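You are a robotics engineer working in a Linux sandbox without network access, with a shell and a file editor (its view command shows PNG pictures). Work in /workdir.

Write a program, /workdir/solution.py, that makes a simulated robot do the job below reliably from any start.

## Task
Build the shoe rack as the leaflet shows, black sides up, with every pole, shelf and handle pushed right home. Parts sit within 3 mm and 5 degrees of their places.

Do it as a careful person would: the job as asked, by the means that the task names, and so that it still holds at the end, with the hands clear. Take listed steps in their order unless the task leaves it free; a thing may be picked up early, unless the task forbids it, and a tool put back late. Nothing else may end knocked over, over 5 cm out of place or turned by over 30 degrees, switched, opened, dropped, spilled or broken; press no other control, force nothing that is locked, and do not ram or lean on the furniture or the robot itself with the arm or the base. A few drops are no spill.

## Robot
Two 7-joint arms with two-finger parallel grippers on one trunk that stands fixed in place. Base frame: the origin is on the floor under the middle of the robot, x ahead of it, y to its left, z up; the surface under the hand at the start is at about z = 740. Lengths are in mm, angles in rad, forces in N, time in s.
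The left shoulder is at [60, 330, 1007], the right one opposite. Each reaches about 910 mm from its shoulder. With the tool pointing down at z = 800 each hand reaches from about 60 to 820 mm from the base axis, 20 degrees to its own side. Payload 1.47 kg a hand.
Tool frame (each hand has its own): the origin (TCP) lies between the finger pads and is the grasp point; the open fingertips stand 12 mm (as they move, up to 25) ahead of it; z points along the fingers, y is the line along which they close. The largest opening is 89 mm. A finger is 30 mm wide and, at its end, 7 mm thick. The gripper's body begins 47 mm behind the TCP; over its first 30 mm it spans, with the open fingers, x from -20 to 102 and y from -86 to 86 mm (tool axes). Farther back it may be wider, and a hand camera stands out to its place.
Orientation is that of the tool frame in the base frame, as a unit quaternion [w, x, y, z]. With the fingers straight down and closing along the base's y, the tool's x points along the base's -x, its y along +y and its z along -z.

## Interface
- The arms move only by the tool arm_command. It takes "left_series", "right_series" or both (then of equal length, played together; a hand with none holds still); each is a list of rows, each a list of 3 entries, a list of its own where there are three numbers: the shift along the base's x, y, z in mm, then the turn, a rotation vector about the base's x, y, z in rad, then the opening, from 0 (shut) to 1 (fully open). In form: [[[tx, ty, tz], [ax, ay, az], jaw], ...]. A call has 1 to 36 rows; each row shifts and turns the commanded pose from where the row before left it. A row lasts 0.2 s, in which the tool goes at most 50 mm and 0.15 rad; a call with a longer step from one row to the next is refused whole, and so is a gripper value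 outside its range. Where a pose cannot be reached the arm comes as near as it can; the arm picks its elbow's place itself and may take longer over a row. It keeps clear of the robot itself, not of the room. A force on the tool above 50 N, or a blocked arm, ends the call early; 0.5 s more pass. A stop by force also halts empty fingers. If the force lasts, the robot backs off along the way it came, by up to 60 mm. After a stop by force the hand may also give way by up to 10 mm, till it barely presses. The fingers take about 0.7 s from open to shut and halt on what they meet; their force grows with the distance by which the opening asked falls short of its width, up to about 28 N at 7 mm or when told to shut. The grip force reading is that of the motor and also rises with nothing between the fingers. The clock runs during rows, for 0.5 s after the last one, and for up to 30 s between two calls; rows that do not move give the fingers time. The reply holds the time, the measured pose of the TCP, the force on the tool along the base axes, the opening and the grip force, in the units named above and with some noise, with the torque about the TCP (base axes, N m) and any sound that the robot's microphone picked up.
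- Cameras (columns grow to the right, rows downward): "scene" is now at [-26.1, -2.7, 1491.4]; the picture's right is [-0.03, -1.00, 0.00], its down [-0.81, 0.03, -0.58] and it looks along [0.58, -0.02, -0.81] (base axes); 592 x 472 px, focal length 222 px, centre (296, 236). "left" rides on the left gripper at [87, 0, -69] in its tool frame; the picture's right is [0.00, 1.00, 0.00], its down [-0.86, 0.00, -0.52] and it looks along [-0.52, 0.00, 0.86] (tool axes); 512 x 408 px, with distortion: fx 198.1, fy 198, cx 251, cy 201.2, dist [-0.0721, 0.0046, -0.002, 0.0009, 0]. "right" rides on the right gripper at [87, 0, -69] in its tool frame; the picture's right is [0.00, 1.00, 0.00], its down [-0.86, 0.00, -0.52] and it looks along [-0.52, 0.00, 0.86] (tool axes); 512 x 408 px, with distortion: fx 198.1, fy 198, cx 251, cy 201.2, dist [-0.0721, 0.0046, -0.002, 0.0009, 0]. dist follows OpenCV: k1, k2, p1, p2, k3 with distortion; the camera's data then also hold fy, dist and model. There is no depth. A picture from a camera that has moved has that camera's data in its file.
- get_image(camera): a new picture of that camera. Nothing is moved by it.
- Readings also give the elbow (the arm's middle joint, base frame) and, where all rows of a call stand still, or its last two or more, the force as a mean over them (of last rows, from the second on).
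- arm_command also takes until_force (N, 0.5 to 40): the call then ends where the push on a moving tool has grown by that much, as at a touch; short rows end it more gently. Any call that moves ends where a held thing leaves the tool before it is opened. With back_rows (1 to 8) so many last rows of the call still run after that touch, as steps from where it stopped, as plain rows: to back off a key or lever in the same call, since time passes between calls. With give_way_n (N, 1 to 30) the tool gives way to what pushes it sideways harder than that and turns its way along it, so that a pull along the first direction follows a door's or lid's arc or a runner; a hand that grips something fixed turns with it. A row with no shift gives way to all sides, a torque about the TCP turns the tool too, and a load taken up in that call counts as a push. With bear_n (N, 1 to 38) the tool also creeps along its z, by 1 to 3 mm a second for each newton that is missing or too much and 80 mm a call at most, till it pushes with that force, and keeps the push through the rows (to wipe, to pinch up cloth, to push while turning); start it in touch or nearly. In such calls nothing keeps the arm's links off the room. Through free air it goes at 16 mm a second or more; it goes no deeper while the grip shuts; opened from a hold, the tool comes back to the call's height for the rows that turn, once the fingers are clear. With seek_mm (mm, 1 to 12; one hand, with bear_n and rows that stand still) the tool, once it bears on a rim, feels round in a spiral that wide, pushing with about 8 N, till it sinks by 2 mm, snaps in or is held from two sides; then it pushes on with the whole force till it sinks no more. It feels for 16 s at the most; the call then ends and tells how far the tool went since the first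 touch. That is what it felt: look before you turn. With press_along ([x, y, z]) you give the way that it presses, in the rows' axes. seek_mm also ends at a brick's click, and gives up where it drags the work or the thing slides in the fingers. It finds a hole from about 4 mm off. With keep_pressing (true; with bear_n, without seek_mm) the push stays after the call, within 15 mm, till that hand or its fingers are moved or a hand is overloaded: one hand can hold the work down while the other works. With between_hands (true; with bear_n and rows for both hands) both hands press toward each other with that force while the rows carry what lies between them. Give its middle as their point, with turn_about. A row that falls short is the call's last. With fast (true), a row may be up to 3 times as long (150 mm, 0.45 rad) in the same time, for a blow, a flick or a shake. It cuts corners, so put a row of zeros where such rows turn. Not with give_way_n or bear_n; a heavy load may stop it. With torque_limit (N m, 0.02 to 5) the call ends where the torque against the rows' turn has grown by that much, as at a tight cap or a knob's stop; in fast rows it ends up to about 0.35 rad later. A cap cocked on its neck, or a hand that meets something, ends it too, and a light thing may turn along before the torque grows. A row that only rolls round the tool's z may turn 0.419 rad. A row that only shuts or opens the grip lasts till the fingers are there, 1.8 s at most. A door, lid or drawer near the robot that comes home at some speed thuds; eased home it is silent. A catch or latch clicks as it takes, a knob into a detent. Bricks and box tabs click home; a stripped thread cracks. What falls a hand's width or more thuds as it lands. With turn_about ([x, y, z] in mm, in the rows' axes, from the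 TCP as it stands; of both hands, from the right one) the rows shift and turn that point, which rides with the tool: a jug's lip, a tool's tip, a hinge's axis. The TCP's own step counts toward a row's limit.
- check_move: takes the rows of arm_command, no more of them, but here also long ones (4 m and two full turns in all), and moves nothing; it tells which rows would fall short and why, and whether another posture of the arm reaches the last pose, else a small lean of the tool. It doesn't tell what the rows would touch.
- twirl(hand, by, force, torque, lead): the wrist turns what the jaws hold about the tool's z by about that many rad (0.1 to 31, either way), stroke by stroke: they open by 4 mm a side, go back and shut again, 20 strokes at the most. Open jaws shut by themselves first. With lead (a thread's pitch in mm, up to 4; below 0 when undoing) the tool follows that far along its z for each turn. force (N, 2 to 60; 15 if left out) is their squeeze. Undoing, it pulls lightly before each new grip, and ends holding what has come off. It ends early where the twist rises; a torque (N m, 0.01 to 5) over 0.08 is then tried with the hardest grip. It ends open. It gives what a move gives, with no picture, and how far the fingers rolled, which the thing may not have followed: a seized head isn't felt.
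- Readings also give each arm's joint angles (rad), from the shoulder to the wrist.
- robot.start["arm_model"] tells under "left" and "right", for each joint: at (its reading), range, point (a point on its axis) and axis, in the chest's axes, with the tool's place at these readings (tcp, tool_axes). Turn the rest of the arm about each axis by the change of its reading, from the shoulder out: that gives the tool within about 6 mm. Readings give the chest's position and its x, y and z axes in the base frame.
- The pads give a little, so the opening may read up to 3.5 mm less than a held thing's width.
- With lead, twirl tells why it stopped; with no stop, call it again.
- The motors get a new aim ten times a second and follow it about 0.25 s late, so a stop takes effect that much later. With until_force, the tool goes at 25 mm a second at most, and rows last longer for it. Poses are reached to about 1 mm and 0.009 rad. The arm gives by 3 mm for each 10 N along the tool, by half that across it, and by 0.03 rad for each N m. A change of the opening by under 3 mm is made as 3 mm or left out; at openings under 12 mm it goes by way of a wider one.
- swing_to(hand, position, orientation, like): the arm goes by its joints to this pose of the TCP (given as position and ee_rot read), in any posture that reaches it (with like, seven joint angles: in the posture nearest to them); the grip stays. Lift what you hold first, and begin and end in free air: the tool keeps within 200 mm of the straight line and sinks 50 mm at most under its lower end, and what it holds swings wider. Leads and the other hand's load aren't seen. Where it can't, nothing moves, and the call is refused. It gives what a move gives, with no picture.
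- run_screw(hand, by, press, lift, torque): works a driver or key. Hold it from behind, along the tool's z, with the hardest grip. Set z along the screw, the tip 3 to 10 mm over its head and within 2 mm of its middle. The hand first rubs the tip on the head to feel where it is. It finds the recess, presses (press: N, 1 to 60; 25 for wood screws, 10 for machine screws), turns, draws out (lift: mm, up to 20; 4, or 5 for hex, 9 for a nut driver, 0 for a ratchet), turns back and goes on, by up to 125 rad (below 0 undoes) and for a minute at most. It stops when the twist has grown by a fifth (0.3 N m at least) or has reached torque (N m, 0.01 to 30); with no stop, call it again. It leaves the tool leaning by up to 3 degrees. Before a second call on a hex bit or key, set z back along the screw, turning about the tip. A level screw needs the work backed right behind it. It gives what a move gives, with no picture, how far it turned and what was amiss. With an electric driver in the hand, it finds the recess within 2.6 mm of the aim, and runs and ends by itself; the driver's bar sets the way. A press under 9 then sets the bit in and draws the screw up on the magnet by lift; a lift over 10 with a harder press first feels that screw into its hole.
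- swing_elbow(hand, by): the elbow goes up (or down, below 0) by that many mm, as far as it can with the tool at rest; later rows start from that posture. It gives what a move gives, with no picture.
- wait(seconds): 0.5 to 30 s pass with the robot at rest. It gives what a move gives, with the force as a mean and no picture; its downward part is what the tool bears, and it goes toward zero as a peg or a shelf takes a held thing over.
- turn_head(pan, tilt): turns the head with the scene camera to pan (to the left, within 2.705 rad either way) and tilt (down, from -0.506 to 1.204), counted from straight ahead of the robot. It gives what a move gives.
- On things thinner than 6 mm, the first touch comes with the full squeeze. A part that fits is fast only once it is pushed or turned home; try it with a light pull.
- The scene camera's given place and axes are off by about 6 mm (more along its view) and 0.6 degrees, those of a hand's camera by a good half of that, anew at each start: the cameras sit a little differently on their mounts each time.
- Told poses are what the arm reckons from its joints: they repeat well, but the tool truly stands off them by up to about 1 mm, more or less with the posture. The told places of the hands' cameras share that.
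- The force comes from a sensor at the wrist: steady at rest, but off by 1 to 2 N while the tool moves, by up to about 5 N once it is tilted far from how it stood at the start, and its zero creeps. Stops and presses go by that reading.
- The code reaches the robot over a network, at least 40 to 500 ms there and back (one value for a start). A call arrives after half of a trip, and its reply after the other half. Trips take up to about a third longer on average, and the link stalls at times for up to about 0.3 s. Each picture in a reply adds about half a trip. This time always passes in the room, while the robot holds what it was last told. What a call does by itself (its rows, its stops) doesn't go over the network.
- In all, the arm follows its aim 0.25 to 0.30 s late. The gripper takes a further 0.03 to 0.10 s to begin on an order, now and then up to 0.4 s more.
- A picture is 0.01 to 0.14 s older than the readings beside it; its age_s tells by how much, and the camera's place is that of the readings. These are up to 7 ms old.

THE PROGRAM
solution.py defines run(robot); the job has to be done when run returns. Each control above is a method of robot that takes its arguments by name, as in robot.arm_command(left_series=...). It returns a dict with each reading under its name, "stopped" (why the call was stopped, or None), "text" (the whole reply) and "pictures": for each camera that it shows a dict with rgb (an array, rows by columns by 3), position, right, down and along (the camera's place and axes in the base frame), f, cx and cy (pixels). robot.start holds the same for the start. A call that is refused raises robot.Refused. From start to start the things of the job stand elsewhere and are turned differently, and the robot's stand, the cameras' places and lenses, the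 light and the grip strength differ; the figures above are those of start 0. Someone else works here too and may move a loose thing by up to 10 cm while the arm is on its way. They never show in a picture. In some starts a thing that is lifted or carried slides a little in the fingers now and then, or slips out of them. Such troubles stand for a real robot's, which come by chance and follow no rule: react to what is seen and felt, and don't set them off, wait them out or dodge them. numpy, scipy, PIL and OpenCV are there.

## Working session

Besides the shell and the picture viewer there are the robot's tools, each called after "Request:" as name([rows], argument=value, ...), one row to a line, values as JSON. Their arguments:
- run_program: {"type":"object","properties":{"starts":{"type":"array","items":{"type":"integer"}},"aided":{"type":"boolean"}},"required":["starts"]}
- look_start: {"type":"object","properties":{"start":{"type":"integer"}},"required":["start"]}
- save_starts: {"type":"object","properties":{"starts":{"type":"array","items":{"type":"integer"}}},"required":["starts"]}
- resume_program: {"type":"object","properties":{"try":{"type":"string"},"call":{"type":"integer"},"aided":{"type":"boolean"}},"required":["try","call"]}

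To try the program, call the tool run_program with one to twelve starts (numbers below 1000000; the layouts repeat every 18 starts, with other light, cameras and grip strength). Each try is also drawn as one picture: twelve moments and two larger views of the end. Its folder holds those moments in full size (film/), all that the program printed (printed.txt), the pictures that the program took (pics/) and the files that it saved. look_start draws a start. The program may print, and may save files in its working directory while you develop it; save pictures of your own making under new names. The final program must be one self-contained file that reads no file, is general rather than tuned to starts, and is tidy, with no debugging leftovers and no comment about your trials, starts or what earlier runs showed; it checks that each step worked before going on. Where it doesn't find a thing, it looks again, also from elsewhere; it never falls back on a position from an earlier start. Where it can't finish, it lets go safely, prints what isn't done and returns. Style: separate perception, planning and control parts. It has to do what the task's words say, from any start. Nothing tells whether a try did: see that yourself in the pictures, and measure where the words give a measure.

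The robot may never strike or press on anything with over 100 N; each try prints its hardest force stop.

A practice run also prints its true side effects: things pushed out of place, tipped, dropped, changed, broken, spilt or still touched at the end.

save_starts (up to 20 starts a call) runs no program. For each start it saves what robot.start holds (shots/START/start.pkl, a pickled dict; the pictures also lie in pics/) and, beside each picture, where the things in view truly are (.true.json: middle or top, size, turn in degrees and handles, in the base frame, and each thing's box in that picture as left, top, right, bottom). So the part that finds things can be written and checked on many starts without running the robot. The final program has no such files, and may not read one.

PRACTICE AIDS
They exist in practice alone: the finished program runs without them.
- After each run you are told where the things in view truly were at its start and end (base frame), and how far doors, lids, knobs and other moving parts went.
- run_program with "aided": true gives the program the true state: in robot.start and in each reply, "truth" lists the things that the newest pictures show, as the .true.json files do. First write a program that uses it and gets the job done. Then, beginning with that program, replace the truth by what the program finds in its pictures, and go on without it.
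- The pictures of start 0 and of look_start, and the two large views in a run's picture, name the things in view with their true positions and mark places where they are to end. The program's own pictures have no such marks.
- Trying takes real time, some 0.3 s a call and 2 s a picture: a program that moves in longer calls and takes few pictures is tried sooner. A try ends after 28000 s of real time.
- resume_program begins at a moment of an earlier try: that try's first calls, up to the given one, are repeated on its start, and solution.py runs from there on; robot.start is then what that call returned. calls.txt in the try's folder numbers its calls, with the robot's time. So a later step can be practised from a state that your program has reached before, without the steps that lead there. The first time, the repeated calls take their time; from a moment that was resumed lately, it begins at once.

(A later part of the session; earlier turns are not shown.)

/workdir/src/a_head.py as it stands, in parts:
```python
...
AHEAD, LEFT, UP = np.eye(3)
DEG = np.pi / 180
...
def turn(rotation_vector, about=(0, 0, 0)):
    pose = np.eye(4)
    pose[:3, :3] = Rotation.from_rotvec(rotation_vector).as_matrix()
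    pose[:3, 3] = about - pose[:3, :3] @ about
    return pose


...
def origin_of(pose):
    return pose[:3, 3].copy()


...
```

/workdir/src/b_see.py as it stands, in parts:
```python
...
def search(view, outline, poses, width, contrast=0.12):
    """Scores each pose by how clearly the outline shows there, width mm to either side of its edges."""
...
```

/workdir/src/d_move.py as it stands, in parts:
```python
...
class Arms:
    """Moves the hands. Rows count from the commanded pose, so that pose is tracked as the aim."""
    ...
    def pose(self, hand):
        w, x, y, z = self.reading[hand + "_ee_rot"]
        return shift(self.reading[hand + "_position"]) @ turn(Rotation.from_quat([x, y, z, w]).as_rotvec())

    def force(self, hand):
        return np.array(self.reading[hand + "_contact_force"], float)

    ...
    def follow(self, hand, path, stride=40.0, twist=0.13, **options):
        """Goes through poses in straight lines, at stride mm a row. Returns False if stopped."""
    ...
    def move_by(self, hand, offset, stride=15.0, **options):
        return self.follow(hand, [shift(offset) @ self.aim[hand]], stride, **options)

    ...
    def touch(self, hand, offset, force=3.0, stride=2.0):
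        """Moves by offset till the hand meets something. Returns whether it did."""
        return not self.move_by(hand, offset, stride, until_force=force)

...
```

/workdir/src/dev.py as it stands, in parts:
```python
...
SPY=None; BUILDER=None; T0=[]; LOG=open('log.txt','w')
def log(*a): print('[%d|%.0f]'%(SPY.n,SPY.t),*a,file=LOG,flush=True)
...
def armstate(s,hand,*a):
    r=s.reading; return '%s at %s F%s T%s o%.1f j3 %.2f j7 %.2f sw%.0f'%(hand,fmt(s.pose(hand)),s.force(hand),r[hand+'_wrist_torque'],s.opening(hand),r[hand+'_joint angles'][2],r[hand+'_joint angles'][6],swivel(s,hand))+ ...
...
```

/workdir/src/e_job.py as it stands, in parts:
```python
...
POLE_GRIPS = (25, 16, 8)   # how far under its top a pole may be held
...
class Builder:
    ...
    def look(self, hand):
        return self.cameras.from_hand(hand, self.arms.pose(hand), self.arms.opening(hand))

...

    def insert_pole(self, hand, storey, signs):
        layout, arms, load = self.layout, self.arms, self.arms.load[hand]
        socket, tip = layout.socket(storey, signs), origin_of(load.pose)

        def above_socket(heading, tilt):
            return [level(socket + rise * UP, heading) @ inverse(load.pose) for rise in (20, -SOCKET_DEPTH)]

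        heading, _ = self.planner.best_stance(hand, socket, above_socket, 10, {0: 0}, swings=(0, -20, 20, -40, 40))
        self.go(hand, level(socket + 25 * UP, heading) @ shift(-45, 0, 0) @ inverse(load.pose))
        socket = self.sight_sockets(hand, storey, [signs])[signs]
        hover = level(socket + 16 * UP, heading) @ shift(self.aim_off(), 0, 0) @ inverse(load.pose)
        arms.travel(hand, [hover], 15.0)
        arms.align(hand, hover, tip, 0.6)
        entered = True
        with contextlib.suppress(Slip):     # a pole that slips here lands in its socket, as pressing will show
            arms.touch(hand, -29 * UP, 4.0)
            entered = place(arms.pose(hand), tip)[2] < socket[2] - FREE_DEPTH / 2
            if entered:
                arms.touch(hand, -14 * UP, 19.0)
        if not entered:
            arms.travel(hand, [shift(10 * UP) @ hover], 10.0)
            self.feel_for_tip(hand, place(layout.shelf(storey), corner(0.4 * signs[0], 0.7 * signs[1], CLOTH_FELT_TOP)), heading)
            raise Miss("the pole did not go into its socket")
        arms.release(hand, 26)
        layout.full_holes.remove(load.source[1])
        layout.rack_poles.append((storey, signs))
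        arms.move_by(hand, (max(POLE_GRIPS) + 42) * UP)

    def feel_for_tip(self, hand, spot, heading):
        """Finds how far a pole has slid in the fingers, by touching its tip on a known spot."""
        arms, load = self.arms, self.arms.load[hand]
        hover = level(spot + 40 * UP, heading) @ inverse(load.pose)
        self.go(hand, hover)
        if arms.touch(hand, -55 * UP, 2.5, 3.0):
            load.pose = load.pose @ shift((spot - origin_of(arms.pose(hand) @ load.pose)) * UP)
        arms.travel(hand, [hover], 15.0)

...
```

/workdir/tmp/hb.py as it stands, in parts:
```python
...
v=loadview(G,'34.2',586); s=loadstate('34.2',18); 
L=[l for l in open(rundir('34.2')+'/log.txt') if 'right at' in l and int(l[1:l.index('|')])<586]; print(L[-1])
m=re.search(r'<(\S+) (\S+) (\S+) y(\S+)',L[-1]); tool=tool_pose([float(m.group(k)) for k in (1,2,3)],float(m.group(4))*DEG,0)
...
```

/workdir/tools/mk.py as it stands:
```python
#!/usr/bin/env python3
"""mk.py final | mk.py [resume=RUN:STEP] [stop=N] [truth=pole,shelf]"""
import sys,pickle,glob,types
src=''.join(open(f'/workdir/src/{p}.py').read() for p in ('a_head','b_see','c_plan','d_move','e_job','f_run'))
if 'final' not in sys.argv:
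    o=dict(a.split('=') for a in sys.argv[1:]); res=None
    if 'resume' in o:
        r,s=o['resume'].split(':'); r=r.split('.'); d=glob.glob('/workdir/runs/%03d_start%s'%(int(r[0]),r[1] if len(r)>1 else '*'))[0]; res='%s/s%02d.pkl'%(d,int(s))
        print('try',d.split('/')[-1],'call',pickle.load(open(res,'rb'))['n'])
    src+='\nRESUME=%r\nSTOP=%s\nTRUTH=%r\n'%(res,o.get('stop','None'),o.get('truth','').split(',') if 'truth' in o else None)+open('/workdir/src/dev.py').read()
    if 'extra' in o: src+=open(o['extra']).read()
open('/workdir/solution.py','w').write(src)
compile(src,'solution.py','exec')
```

```bash
cd /workdir && cat > tmp/polestat.py <<'EOF'
import glob,re,sys
import numpy as np
R=[]
for d in sorted(sum([glob.glob('/workdir/runs/%s_*'%p) for p in sys.argv[1:]],[])):
    L=open(d+'/log.txt').read()
    for blk in re.split(r'\] ===== ',L)[1:]:
        h=blk.split('\n')[0]
        if 'pole' not in h or 'find_sockets' not in blk: continue
        held=re.findall(r'HELD pole truth-belief \[(.*?)\] tilt (\d+)',blk)
        a=blk[blk.index('find_sockets'):]
        al=re.search(r'align .*? at <(\S+) (\S+) (\S+) ',a); ts=re.findall(r'touch  -> (\w+) \w+ at <(\S+) (\S+) (\S+) .*?F\[(.*?)\]',a); pr=re.findall(r'press  -> (\S+) \w+ at <(\S+) (\S+) (\S+) .*?F\[(.*?)\]',a); ph=re.findall(r'press_home  -> (\S+)',a)
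        if len(ts)<3 or not al or not held: continue
        z0=float(al[3])-16; top=927.5+171*('shelf 2' in h)
        R.append((d.split('/')[-1],h.split()[0],[float(x) for x in held[-1][0].split()],int(held[-1][1]),z0-float(ts[0][3]),z0-float(ts[1][3]),ts[1][0],[float(x) for x in ts[1][4].split()],float(ts[2][3])-24-top,ph,float(pr[0][1])-float(ts[2][1]),float(pr[0][2])-float(ts[2][2])))
print(len(R))
A=np.array([[*r[2],r[3],r[4],r[5],r[7][2],r[8]] for r in R]); np.set_printoptions(precision=1,suppress=True)
print('dx dy dz tilt d1 d2 F top'); print(np.percentile(A,[0,2,10,50,90,98,100],axis=0))
for r in R:
    if r[8]>4.5 or abs(r[2][0])>3.4 or r[5]<10: print(r[0],r[1],r[2],r[3],'d1 %.1f d2 %.1f'%r[4:6],r[6],r[7],'top %.1f'%r[8],r[9],'%.1f %.1f'%r[10:])
EOF
python3 tmp/polestat.py 064 066 | head -70
```

```text
175
dx dy dz tilt d1 d2 F top
[[-2.7 -2.2 -2.1  0.   4.8  5.9 -1.5  5.7]
 [-2.4 -1.7 -1.4  0.   5.2  7.3 -0.8  5.9]
 [-1.8 -0.9 -0.9  0.   6.1  7.7 -0.3  6.5]
 [-0.3  0.1 -0.2  1.   7.   8.5 16.6  7.6]
 [ 2.2  1.1  0.4  2.   7.8  9.4 18.1  8.5]
 [ 3.2  1.6  0.9  2.   8.1  9.9 18.7  9.1]
 [ 3.8  2.2  2.   3.   9.5 11.1 19.2  9.5]]
064_start108 3 [-1.2, -0.3, -0.4] 1 d1 7.8 d2 9.2 False [0.5, 0.5, 18.3] top 6.5 ['-1.276'] 0.7 -0.5
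064_start108 4 [-1.7, 1.4, 0.2] 1 d1 7.0 d2 8.0 False [-0.3, -0.3, 16.3] top 7.7 ['-0.986'] 0.6 -0.2
064_start108 5 [-0.5, -1.0, 0.1] 1 d1 6.9 d2 8.6 True [-0.3, -0.5, -0.9] top 7.0 ['-1.167'] 0.4 0.4
064_start108 6 [1.5, 0.4, 0.2] 2 d1 6.5 d2 7.8 False [0.1, -0.2, 16.1] top 6.4 ['-1.773'] -0.5 -0.3
064_start108 10 [1.6, -0.3, -0.1] 1 d1 7.3 d2 8.6 False [-0.2, -0.8, 17.4] top 6.9 ['-1.072'] -0.6 -0.4
064_start108 11 [-0.4, 0.0, -0.2] 1 d1 6.2 d2 7.6 False [-0.7, -0.3, 15.9] top 8.4 ['-1.081'] 0.1 0.3
064_start108 12 [-2.3, -0.6, -0.7] 2 d1 5.3 d2 7.6 False [-1.4, -1.0, 16.6] top 8.5 ['-1.086'] -0.2 -0.1
064_start108 13 [2.9, -0.3, -0.3] 2 d1 5.6 d2 7.6 False [-0.6, -0.4, 13.0] top 7.6 ['-1.779'] 0.5 -0.1
064_start109 3 [-0.1, -0.4, -0.5] 0 d1 7.8 d2 9.3 False [0.0, -1.1, 17.5] top 6.4 ['-1.579'] 0.0 -0.2
064_start109 4 [-0.6, 0.8, -0.8] 1 d1 7.6 d2 8.4 False [-1.0, -0.2, 16.5] top 7.8 ['-1.286'] 0.4 -0.8
064_start109 5 [-1.2, -0.9, 0.5] 1 d1 8.1 d2 9.3 True [0.0, -0.6, -0.6] top 7.8 ['-0.788'] -0.1 0.1
064_start109 6 [1.5, -0.7, -0.6] 2 d1 7.1 d2 8.2 False [0.9, -0.1, 15.4] top 7.7 ['-1.096'] -0.2 -0.5
064_start109 10 [0.3, -2.2, -0.4] 0 d1 6.9 d2 8.3 False [0.2, 0.3, 17.2] top 7.4 ['-1.698'] -0.5 -0.6
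064_start109 11 [-1.5, -0.4, 0.5] 1 d1 7.8 d2 9.0 False [-1.2, 0.2, 15.7] top 8.2 ['-0.950'] -0.3 0.2
064_start109 12 [1.8, -0.8, -0.2] 1 d1 6.0 d2 8.4 False [0.7, -0.1, 17.6] top 8.0 ['-0.390'] -0.3 0.6
064_start109 13 [2.6, 0.1, -0.9] 2 d1 6.3 d2 8.2 False [0.7, -0.1, 15.0] top 7.7 ['-1.746'] 0.3 -0.1
064_start110 3 [-0.3, 0.9, 0.3] 1 d1 7.7 d2 9.0 False [-0.7, -0.1, 18.6] top 6.8 ['-1.085'] -0.2 -0.9
064_start110 4 [-0.8, 1.1, -0.3] 1 d1 7.3 d2 7.9 False [-0.5, -0.1, 16.6] top 8.3 ['-0.983'] 0.3 -0.2
064_start110 5 [-0.5, -0.1, 0.8] 1 d1 7.9 d2 9.9 False [0.0, -0.6, 18.2] top 6.5 ['-0.684'] 0.7 0.2
064_start110 6 [1.2, -0.6, -0.6] 1 d1 6.9 d2 8.0 False [-0.5, 0.2, 16.5] top 7.7 ['-0.995'] -0.1 0.3
064_start110 10 [1.1, -0.2, 2.0] 1 d1 9.5 d2 11.1 False [0.4, -0.3, 17.6] top 7.5 ['-1.474'] -0.2 -0.3
064_start110 11 [-1.0, 0.8, 0.0] 2 d1 6.6 d2 7.9 False [-0.2, 0.1, 16.0] top 8.9 ['-0.798'] -0.3 0.2
064_start110 12 [2.0, 0.1, -0.9] 3 d1 5.0 d2 8.7 False [0.4, -0.2, 17.2] top 7.7 ['-1.087'] -0.2 -0.2
064_start110 13 [3.3, 1.0, -0.3] 2 d1 6.4 d2 8.6 False [0.3, -0.1, 14.8] top 8.1 ['-1.487'] 0.6 0.0
064_start111 3 [-0.2, -0.2, 1.2] 0 d1 6.9 d2 9.0 False [-0.8, 0.5, 18.6] top 7.6 ['-0.975'] 1.2 -0.8
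064_start111 4 [-1.3, 1.5, 0.2] 1 d1 7.3 d2 8.0 False [-1.1, -0.2, 17.3] top 8.5 ['-0.479'] 0.4 -0.2
064_start111 5 [-0.1, -0.3, 0.0] 0 d1 6.7 d2 8.7 False [0.1, -0.7, 17.2] top 5.9 ['-1.065'] 0.1 0.4
064_start111 6 [1.7, 0.8, -1.0] 2 d1 6.7 d2 7.8 False [-0.3, -0.3, 16.8] top 7.1 ['-1.091'] 0.4 -0.2
064_start111 10 [0.9, -0.8, 0.4] 2 d1 7.6 d2 9.2 False [-0.8, -0.1, 18.4] top 7.0 ['-1.069'] -0.2 -0.3
064_start111 11 [-1.1, 0.3, 0.6] 1 d1 7.9 d2 8.9 False [-1.2, 0.4, 16.1] top 9.3 ['-0.491'] 0.7 0.0
064_start111 12 [-1.0, 0.4, 0.1] 0 d1 6.6 d2 8.5 False [-1.2, -1.4, 17.4] top 8.4 ['-0.881'] -0.1 0.2
064_start111 13 [2.8, 1.6, -0.5] 2 d1 6.7 d2 8.2 False [0.0, -0.8, 15.9] top 8.4 ['-1.184'] -0.1 0.1
064_start112 3 [-0.8, 0.1, -0.2] 1 d1 7.2 d2 8.8 True [0.0, 0.7, -0.5] top 7.2 ['-0.790'] -0.1 -0.1
064_start112 4 [-2.3, 1.6, -0.2] 1 d1 6.9 d2 7.6 False [-0.7, 0.2, 16.6] top 8.2 ['-1.495'] 0.8 -0.3
064_start112 5 [-0.5, -0.4, -0.0] 1 d1 7.0 d2 8.8 True [0.2, -0.4, -0.6] top 7.0 ['-0.983'] 0.2 0.4
064_start112 6 [2.7, 1.0, -0.1] 2 d1 6.9 d2 8.3 False [0.6, 0.5, 17.3] top 6.6 ['-1.392'] 0.5 -0.3
064_start112 10 [1.3, 0.1, 0.2] 2 d1 8.7 d2 9.5 False [-1.2, 0.1, 17.1] top 7.7 ['-1.277'] 0.7 -0.3
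064_start112 11 [-1.4, 0.9, -0.5] 1 d1 7.4 d2 8.6 False [-1.2, 0.1, 16.6] top 8.7 ['-0.473'] -0.5 0.0
064_start112 12 [-0.7, 0.6, 0.3] 1 d1 5.5 d2 7.7 False [-0.2, -0.1, 17.9] top 8.2 ['-1.084'] 0.3 -0.1
064_start112 13 [1.9, 0.7, -0.2] 2 d1 6.9 d2 8.9 False [0.2, 0.5, 16.5] top 7.6 ['-2.284'] 0.8 0.2
064_start113 3 [-0.6, -0.3, -0.5] 1 d1 7.1 d2 8.4 False [0.2, 0.4, 18.0] top 6.9 ['-0.578'] 0.6 0.0
064_start113 4 [-2.0, 1.2, -0.5] 1 d1 6.8 d2 7.8 False [-0.3, 0.2, 16.3] top 8.2 ['-0.888'] 0.3 0.1
064_start113 5 [-0.9, 1.0, -1.5] 0 d1 6.4 d2 8.3 False [-0.2, -1.0, 18.1] top 6.4 ['-0.193'] 0.6 0.0
064_start113 6 [2.1, 0.4, -2.0] 1 d1 6.1 d2 6.8 False [-0.7, -0.1, 16.8] top 7.4 ['-1.378'] 0.0 0.2
064_start113 10 [0.9, -1.0, -0.8] 1 d1 6.5 d2 8.9 False [0.5, 0.2, 17.5] top 6.2 ['-1.498'] -0.2 -0.3
064_start113 11 [-0.9, -0.4, 0.4] 1 d1 7.6 d2 8.8 False [0.0, 0.7, 16.6] top 8.7 ['-0.583'] 0.0 -0.6
064_start113 12 [1.9, 0.8, -0.0] 1 d1 6.6 d2 9.2 False [0.4, 0.3, 18.7] top 7.5 ['-1.189'] -0.2 -0.6
064_start113 13 [2.1, -0.6, -2.1] 2 d1 4.8 d2 6.8 False [-0.1, 0.0, 15.6] top 8.2 ['-1.592'] 0.7 0.0
064_start114 3 [-0.3, -1.7, 0.3] 1 d1 7.5 d2 9.0 True [0.0, 0.1, -0.7] top 6.8 ['-0.664'] 0.5 0.1
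064_start114 4 [-0.8, -0.2, -0.2] 1 d1 6.8 d2 7.7 False [-0.2, 0.5, 16.7] top 8.1 ['-1.090'] 0.3 0.1
064_start114 5 [-0.7, 0.4, 0.2] 0 d1 7.6 d2 9.5 False [-0.7, 0.2, 17.4] top 6.6 ['-0.481'] -0.1 0.6
064_start114 6 [1.6, -0.2, 0.4] 2 d1 7.2 d2 8.4 False [-0.1, -0.4, 16.8] top 7.2 ['-0.999'] -0.1 -0.1
064_start114 10 [1.9, -1.7, -1.3] 1 d1 6.9 d2 8.5 False [-0.4, -0.2, 16.7] top 7.3 ['-2.075'] -0.3 0.8
064_start114 11 [-1.1, -0.3, -0.3] 1 d1 7.1 d2 8.1 False [-1.2, 0.7, 14.9] top 8.8 ['-1.071'] 0.3 0.2
064_start114 12 [-0.8, 0.1, -0.4] 1 d1 6.5 d2 8.9 False [-1.1, -1.1, 17.1] top 8.5 ['-0.697'] 0.1 0.2
064_start114 13 [2.8, -0.6, -0.9] 2 d1 6.0 d2 7.8 False [-0.9, 0.8, 14.1] top 8.2 ['-1.396'] -0.3 0.1
064_start115 3 [-0.0, 0.1, -0.3] 1 d1 6.1 d2 7.7 True [-0.1, 0.4, -0.1] top 6.7 ['-1.177'] -0.2 -0.3
064_start115 4 [-1.9, 0.2, -1.2] 1 d1 7.3 d2 8.2 False [-1.0, 1.4, 16.9] top 7.7 ['-0.980'] 0.6 -0.5
064_start115 5 [-1.3, -0.7, 0.5] 1 d1 8.0 d2 10.2 False [-0.6, -0.2, 17.9] top 5.7 ['-0.777'] 0.2 0.1
064_start115 6 [0.7, 1.1, 0.8] 0 d1 7.3 d2 8.5 False [-1.0, 0.0, 16.7] top 7.5 ['-1.790'] 0.4 0.4
064_start115 10 [2.1, -0.7, 0.1] 2 d1 6.9 d2 9.3 True [0.1, -0.2, -1.5] top 6.7 ['-1.502'] -0.2 -0.3Traceback (most recent call last):
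  File "/workdir/tmp/polestat.py", line 19, in <module>
    if r[8]>4.5 or abs(r[2][0])>3.4 or r[5]<10: print(r[0],r[1],r[2],r[3],'d1 %.1f d2 %.1f'%r[4:6],r[6],r[7],'top %.1f'%r[8],r[9],'%.1f %.1f'%r[10:])
                                                ~~~~~^^^^^^^^^^^^^^^^^^^^^^^^^^^^^^^^^^^^^^^^^^^^^^^^^^^^^^^^^^^^^^^^^^^^^^^^^^^^^^^^^^^^^^^^^^^^^^^^
BrokenPipeError: [Errno 32] Broken pipe
```

```bash
cd /workdir && cat > tmp/x_press.py <<'EOF'

_send=Arms.send
def send(s,hand,rows,**o):
    r=_send(s,hand,rows,**o); log('  send',np.sum([x[0] for x in rows],axis=0),armstate(s,hand))
    if SPY.n>=428 and SPY.n<480:
        v=BUILDER.look(hand)
        log('     T',[(t['centre'],t['yaw'],t['tilt']) for t in SPY.truth if t['name'].split()[-1] in('pole','shelf') and t['centre'][2]>900 and t['centre'][1]<-100])
    return r
Arms.send=send
TRIES=1
EOF
python3 tools/mk.py resume=66.89:12 stop=13 extra=tmp/x_press.py
```

```text
try 066_start89 call 412
```

Request:
resume_program(try="066_start89", call=412, aided=true)

```text
start 89: the program ran to its end; ended at 779 s after 50 calls; force stops 0; side effects: none; picture: runs/067_start89/film.png
truly, at the start (base frame, mm): cloth shelf middle [530.0, -120.0, 763.0], turned -90.0 degrees; cloth shelf middle [529.0, 360.0, 763.0], turned 1.0 degrees; cloth shelf middle [632.0, -586.0, 763.0], turned -1.0 degrees; steel pole middle [686.0, 28.0, 825.0], turned -79.0 degrees; steel pole middle [699.0, -21.0, 825.0], turned -79.0 degrees; steel pole middle [705.0, -68.0, 825.0], turned -79.0 degrees; steel pole middle [715.0, -118.0, 825.0], turned -79.0 degrees; sleeved panel middle [569.0, 153.0, 812.0], turned -94.0 degrees; sleeved panel middle [624.0, -386.0, 812.0], turned -92.0 degrees; steel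 pole middle [725.0, -167.0, 825.0], turned -79.0 degrees; steel pole middle [737.0, -214.0, 825.0], turned -79.0 degrees; steel pole middle [749.0, -266.0, 825.0], turned -79.0 degrees; steel pole middle [758.0, -313.0, 825.0], turned -79.0 degrees; sleeved panel middle [572.0, 203.0, 812.0], turned -94.0 degrees; sleeved panel middle [622.0, -436.0, 812.0], turned -92.0 degrees; rack handle middle [337.0, 23.0, 748.0], turned 9.0 degrees
truly, at the end (base frame, mm): cloth shelf middle [532.0, -120.0, 763.0], turned -90.0 degrees; cloth shelf middle [531.0, -120.0, 935.0], turned -90.0 degrees; cloth shelf middle [632.0, -586.0, 763.0], turned -1.0 degrees; steel pole middle [631.0, 82.0, 1022.0], turned -92.0 degrees; steel pole middle [428.0, 82.0, 1021.0], turned -85.0 degrees; sleeved panel middle [531.0, 83.0, 846.0], turned -90.0 degrees; sleeved panel middle [531.0, -323.0, 846.0], turned -90.0 degrees; steel pole middle [430.0, -323.0, 848.0], turned -142.0 degrees; steel pole middle [633.0, -323.0, 849.0], turned -58.0 degrees; steel pole middle [433.0, -324.0, 1027.0], turned -67.0 degrees; steel pole middle [758.0, -312.0, 825.0], turned -79.0 degrees; sleeved panel middle [572.0, 203.0, 812.0], turned -94.0 degrees; sleeved panel middle [622.0, -436.0, 812.0], turned -92.0 degrees; rack handle middle [337.0, 23.0, 748.0], turned 9.0 degrees; rack handle middle [334.0, -228.0, 748.0], turned -4.0 degrees
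(step 12 call 462) front right pole on shelf 2: the part was not under the fingers that were to press it
NOT DONE ['front right pole on shelf 2']
calls 462 clock 778.4 cpu 2
```

```bash
cd /workdir; grep -v 'raise_elbow\|find_on_table\|route\|view' runs/067_start89/log.txt | grep 'send\|     T\|HELD\|EXC' | sed 's/ j3.*//; s/right at//' | cut -c1-210 | tail -52
```

```text
[413|712]   send [-324.9  233.9   36.5] left at <300.5 319.0 1180.2 y-2.75 z(-0.006 -0.002 -1.000)> F[-0.1  0.  -0.1] T[0.0, 0.0, 0.0] o0.0
[414|714]   send [0 0 0]  <299.8 -560.5 1178.9 y-43.58 z(0.004 0.005 -1.000)> F[-0.2  0.1  0.1] T[0.0, -0.02, 0.0] o24.0
[415|720]   send [ 444.2  294.7 -241. ]  <742.9 -265.2 938.4 y-9.31 z(0.256 -0.035 -0.966)> F[ 0.1 -0.3 -0.2] T[0.04, 0.03, 0.01] o24.0
[417|724]   send [  0.    2.3 -60. ]  <742.6 -262.9 878.5 y-9.45 z(0.258 -0.033 -0.966)> F[ 0.  -0.2  0.4] T[0.04, 0.03, 0.03] o24.0
[418|725]   send [ 1.6 -0.3  0.5]  <744.5 -262.9 879.4 y-9.45 z(0.258 -0.033 -0.966)> F[0.1 0.  0.3] T[0.01, 0.03, 0.02] o24.0
[419|726]   send [0 0 0]  <744.6 -263.6 879.0 y-9.42 z(0.258 -0.037 -0.966)> F[ 0.4 -0.8  0.2] T[-0.05, 0.08, 0.01] o10.0
[420|730]   send [ 0.  0. 62.]  <744.5 -263.4 940.9 y-9.45 z(0.258 -0.033 -0.966)> F[ 0.2 -0.5 -0.2] T[0.08, 0.03, 0.03] o10.0
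[421|730]    HELD pole truth-belief [ 3.9 -1.2  0.1] tilt 2 yaw -79.0
[422|735]   send [-361.1  -62.4  173.5]  <383.9 -325.4 1114.6 y1.37 z(0.261 0.023 -0.965)> F[ 0.3 -0.4  0.2] T[0.07, 0.06, 0.03] o10.0
[423|735]    HELD pole truth-belief [ 4.3 -1.4  0.4] tilt 2 yaw -68.0
[424|737]   send [44.6  2.  -9. ]  <428.7 -323.0 1105.6 y1.37 z(0.261 0.023 -0.965)> F[ 0.4 -0.5 -0.1] T[0.06, 0.08, 0.02] o10.0
[425|738]   send [ 0.4 -1.8  0.4]  <428.3 -325.1 1106.0 y1.37 z(0.261 0.023 -0.965)> F[ 0.3 -0.1  0.2] T[0.01, 0.08, 0.01] o10.0
[426|739]   send [ 0.8  0.3 -0. ]  <429.6 -325.0 1105.7 y1.37 z(0.261 0.023 -0.965)> F[ 0.6 -0.2  0. ] T[0.02, 0.09, 0.02] o10.0
[427|743]   send [  0.   0. -29.]  <429.9 -324.9 1084.0 y1.37 z(0.260 0.023 -0.965)> F[-0.2 -0.3  0.3] T[0.06, 0.02, 0.04] o10.0
[428|745]   send [  0.   0. -14.]  <431.0 -325.0 1081.6 y1.37 z(0.279 0.023 -0.960)> F[ 0.6 -0.6 15.7] T[0.12, 0.08, 0.04] o10.0
[429|745]    HELD pole truth-belief [ 2.2 -0.8 -0.6] tilt 4 yaw -68.0
[429|745]      T [([531.0, -120.0, 934.0], -90.0, 0), ([434.0, -324.0, 1027.0], -68.0, 4)]
[430|748]   send [0 0 0]  <431.0 -325.0 1081.2 y1.37 z(0.279 0.023 -0.960)> F[ 0.2 -0.2  0.1] T[0.04, 0.04, 0.02] o25.7
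[431|748]      T [([530.0, -120.0, 934.0], -90.0, 0), ([434.0, -324.0, 1028.0], -68.0, 4)]
[432|750]   send [ 0.  0. 67.]  <429.4 -324.6 1136.5 y1.39 z(0.261 0.021 -0.965)> F[ 0.  -0.2  0.5] T[0.02, 0.03, 0.02] o25.7
[433|750]      T [([530.0, -120.0, 934.0], -90.0, 0), ([434.0, -324.0, 1028.0], -68.0, 4)]
[434|752]   send [0 0 0]  <429.4 -324.5 1136.1 y1.39 z(0.261 0.021 -0.965)> F[ 0.2 -0.1  0.4] T[0.01, 0.05, 0.0] o0.0
[435|752]      T [([530.0, -120.0, 934.0], -90.0, 0), ([434.0, -324.0, 1028.0], -68.0, 4)]
[436|754]   send [-3.4  2.4  7.4]  <426.1 -322.7 1144.0 y1.26 z(0.088 0.003 -0.996)> F[0.  0.2 0.5] T[-0.02, 0.01, 0.0] o0.0
[437|754]      T [([530.0, -120.0, 934.0], -90.0, 0), ([434.0, -324.0, 1028.0], -68.0, 4)]
[438|757]   send [  0.   0. -28.]  <426.9 -321.8 1129.5 y1.26 z(0.088 0.003 -0.996)> F[ 0.5 -0.5  0.9] T[0.08, 0.06, 0.02] o0.0
[439|757]      T [([530.0, -120.0, 934.0], -90.0, 0), ([434.0, -324.0, 1028.0], -68.0, 4)]
[440|759]   send [ 0.  0. -8.]  <427.1 -322.1 1128.7 y1.37 z(0.104 0.003 -0.995)> F[ 1.1 -0.4 11. ] T[-0.02, -0.11, 0.02] o0.0
[441|759]      T [([529.0, -120.0, 934.0], -90.0, 0), ([433.0, -324.0, 1027.0], -68.0, 5)]
[442|761]   send [-0.3  0.3 -8. ]  <427.7 -322.7 1126.1 y1.16 z(0.096 -0.003 -0.995)> F[ 1.7 -1.2 18.3] T[0.02, -0.29, 0.01] o0.0
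[443|761]      T [([514.0, -119.0, 941.0], -91.0, 4), ([424.0, -323.0, 1024.0], -68.0, 12)]
[444|762]   send [-0.9  1.  -6.1]  <426.9 -321.4 1120.2 y1.15 z(0.090 0.001 -0.996)> F[ 2.  -0.5 18.1] T[-0.05, -0.2, 0.02] o0.0
[445|762]      T [([504.0, -119.0, 944.0], -91.0, 7), ([418.0, -322.0, 1021.0], -69.0, 16)]
[446|764]   send [-0.  -0.4 -6.2]  <427.4 -322.3 1118.1 y1.16 z(0.100 -0.001 -0.995)> F[ 2.4 -1.  24.7] T[-0.03, -0.25, 0.03] o0.0
[447|764]      T [([500.0, -119.0, 946.0], -91.0, 8), ([416.0, -323.0, 1020.0], -69.0, 18)]
[448|766]   send [-0.7  0.6 -3.8]  <427.3 -321.0 1117.0 y1.13 z(0.096 0.007 -0.995)> F[ 2.3 -1.1 28.1] T[-0.05, -0.32, 0.01] o0.0
[449|766]      T [([498.0, -119.0, 947.0], -91.0, 8), ([415.0, -322.0, 1019.0], -69.0, 19)]
[450|767]   send [-0.6 -0.9 -2.6]  <427.4 -322.0 1116.1 y1.48 z(0.088 0.005 -0.996)> F[ 2.5 -1.1 31. ] T[-0.06, -0.36, 0.02] o0.0
[451|767]      T [([496.0, -119.0, 947.0], -91.0, 9), ([414.0, -322.0, 1019.0], -69.0, 20)]
[452|769]   send [-0.5  0.2 -1.6]  <426.4 -321.4 1115.4 y1.14 z(0.090 0.003 -0.996)> F[ 2.4 -0.9 32.3] T[-0.1, -0.38, 0.05] o0.0
[453|769]      T [([494.0, -119.0, 948.0], -91.0, 9), ([412.0, -322.0, 1018.0], -69.0, 20)]
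[454|770]   send [ 0.5 -0.4 -1.1]  <427.0 -322.3 1114.8 y1.38 z(0.086 0.001 -0.996)> F[ 2.6 -1.1 32.8] T[-0.12, -0.34, -0.01] o0.0
[455|770]      T [([493.0, -119.0, 948.0], -91.0, 9), ([412.0, -322.0, 1018.0], -69.0, 21)]
[456|773]   send [ 2.2 -1.  52.3]  <425.4 -323.2 1144.2 y1.04 z(0.086 -0.001 -0.996)> F[ 0.1 -0.2  0.2] T[0.03, 0.02, 0.01] o0.0
[457|773]      T [([531.0, -120.0, 935.0], -90.0, 1), ([433.0, -324.0, 1027.0], -68.0, 4)]
[458|776]   send [18.9 23.4  1.6]  <444.5 -299.8 1145.7 y4.32 z(0.340 0.025 -0.940)> F[ 0.1 -0.4  0.4] T[0.05, 0.05, 0.03] o0.0
[459|776]      T [([531.0, -120.0, 935.0], -90.0, 1), ([433.0, -324.0, 1027.0], -67.0, 3)]
[460|778]   send [0 0 0]  <444.6 -300.0 1145.6 y4.32 z(0.340 0.025 -0.940)> F[ 0.2 -0.5  0.3] T[0.06, 0.05, 0.04] o60.5
[461|778]      T [([531.0, -120.0, 935.0], -90.0, 1), ([433.0, -324.0, 1027.0], -67.0, 3)]
[462|778] EXC Mishap('the part was not under the fingers that were to press it')
```

```bash
cd /workdir && python3 - <<'EOF'
s=open('src/e_job.py').read()
a=s.index("    def insert_pole("); b=s.index("    def feel_for_tip(")
body=s[a:b]
body=body.replace('''            if entered:
                arms.touch(hand, -14 * UP, 19.0)
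''','''            variant = int(RNG.integers(4))
            if entered and variant in (0, 2):
                arms.touch(hand, -14 * UP, 19.0)
            if entered and variant in (1, 2):
                arms.follow(hand, [turn(signs[0] * (3 if variant == 1 else 4) * DEG * layout.rack[:3, 1], socket - 4 * UP) @ arms.pose(hand)], 4.0)
''').replace('''        arms.move_by(hand, (max(POLE_GRIPS) + 42) * UP)
''','''        arms.move_by(hand, (max(POLE_GRIPS) + 42) * UP)
        self.look(hand); near = lambda kind, p: min([t for t in SPY.truth if t['name'].endswith(kind)], key=lambda t: np.linalg.norm(t['centre'] - p))
        t = near('pole', socket + 70 * UP)
        log('LEAN', variant, storey, signs[0], signs[1], t['tilt'], *np.round((t['centre'] - socket) @ layout.rack[:3, :3], 1))
''')
import textwrap
open('tmp/x_lean.py','w').write("\nRNG=np.random.default_rng(os.getpid())\n"+textwrap.dedent(body)+'''Builder.insert_pole=insert_pole
_send=Arms.send; _press=Arms.press; INP=[False]
def send(s,hand,rows,**o):
    r=_send(s,hand,rows,**o)
    if INP[0]: log('PSTEP',*s.force(hand),*np.round(origin_of(s.pose(hand)),1),*s.reading[hand+'_wrist_torque'])
    return r
def press(s,*a):
    INP[0]=True
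    try: return _press(s,*a)
    finally: INP[0]=False
Arms.send=send; Arms.press=press
''')
EOF
python3 tools/mk.py stop=14 extra=tmp/x_lean.py
```

```text
(no output)
```

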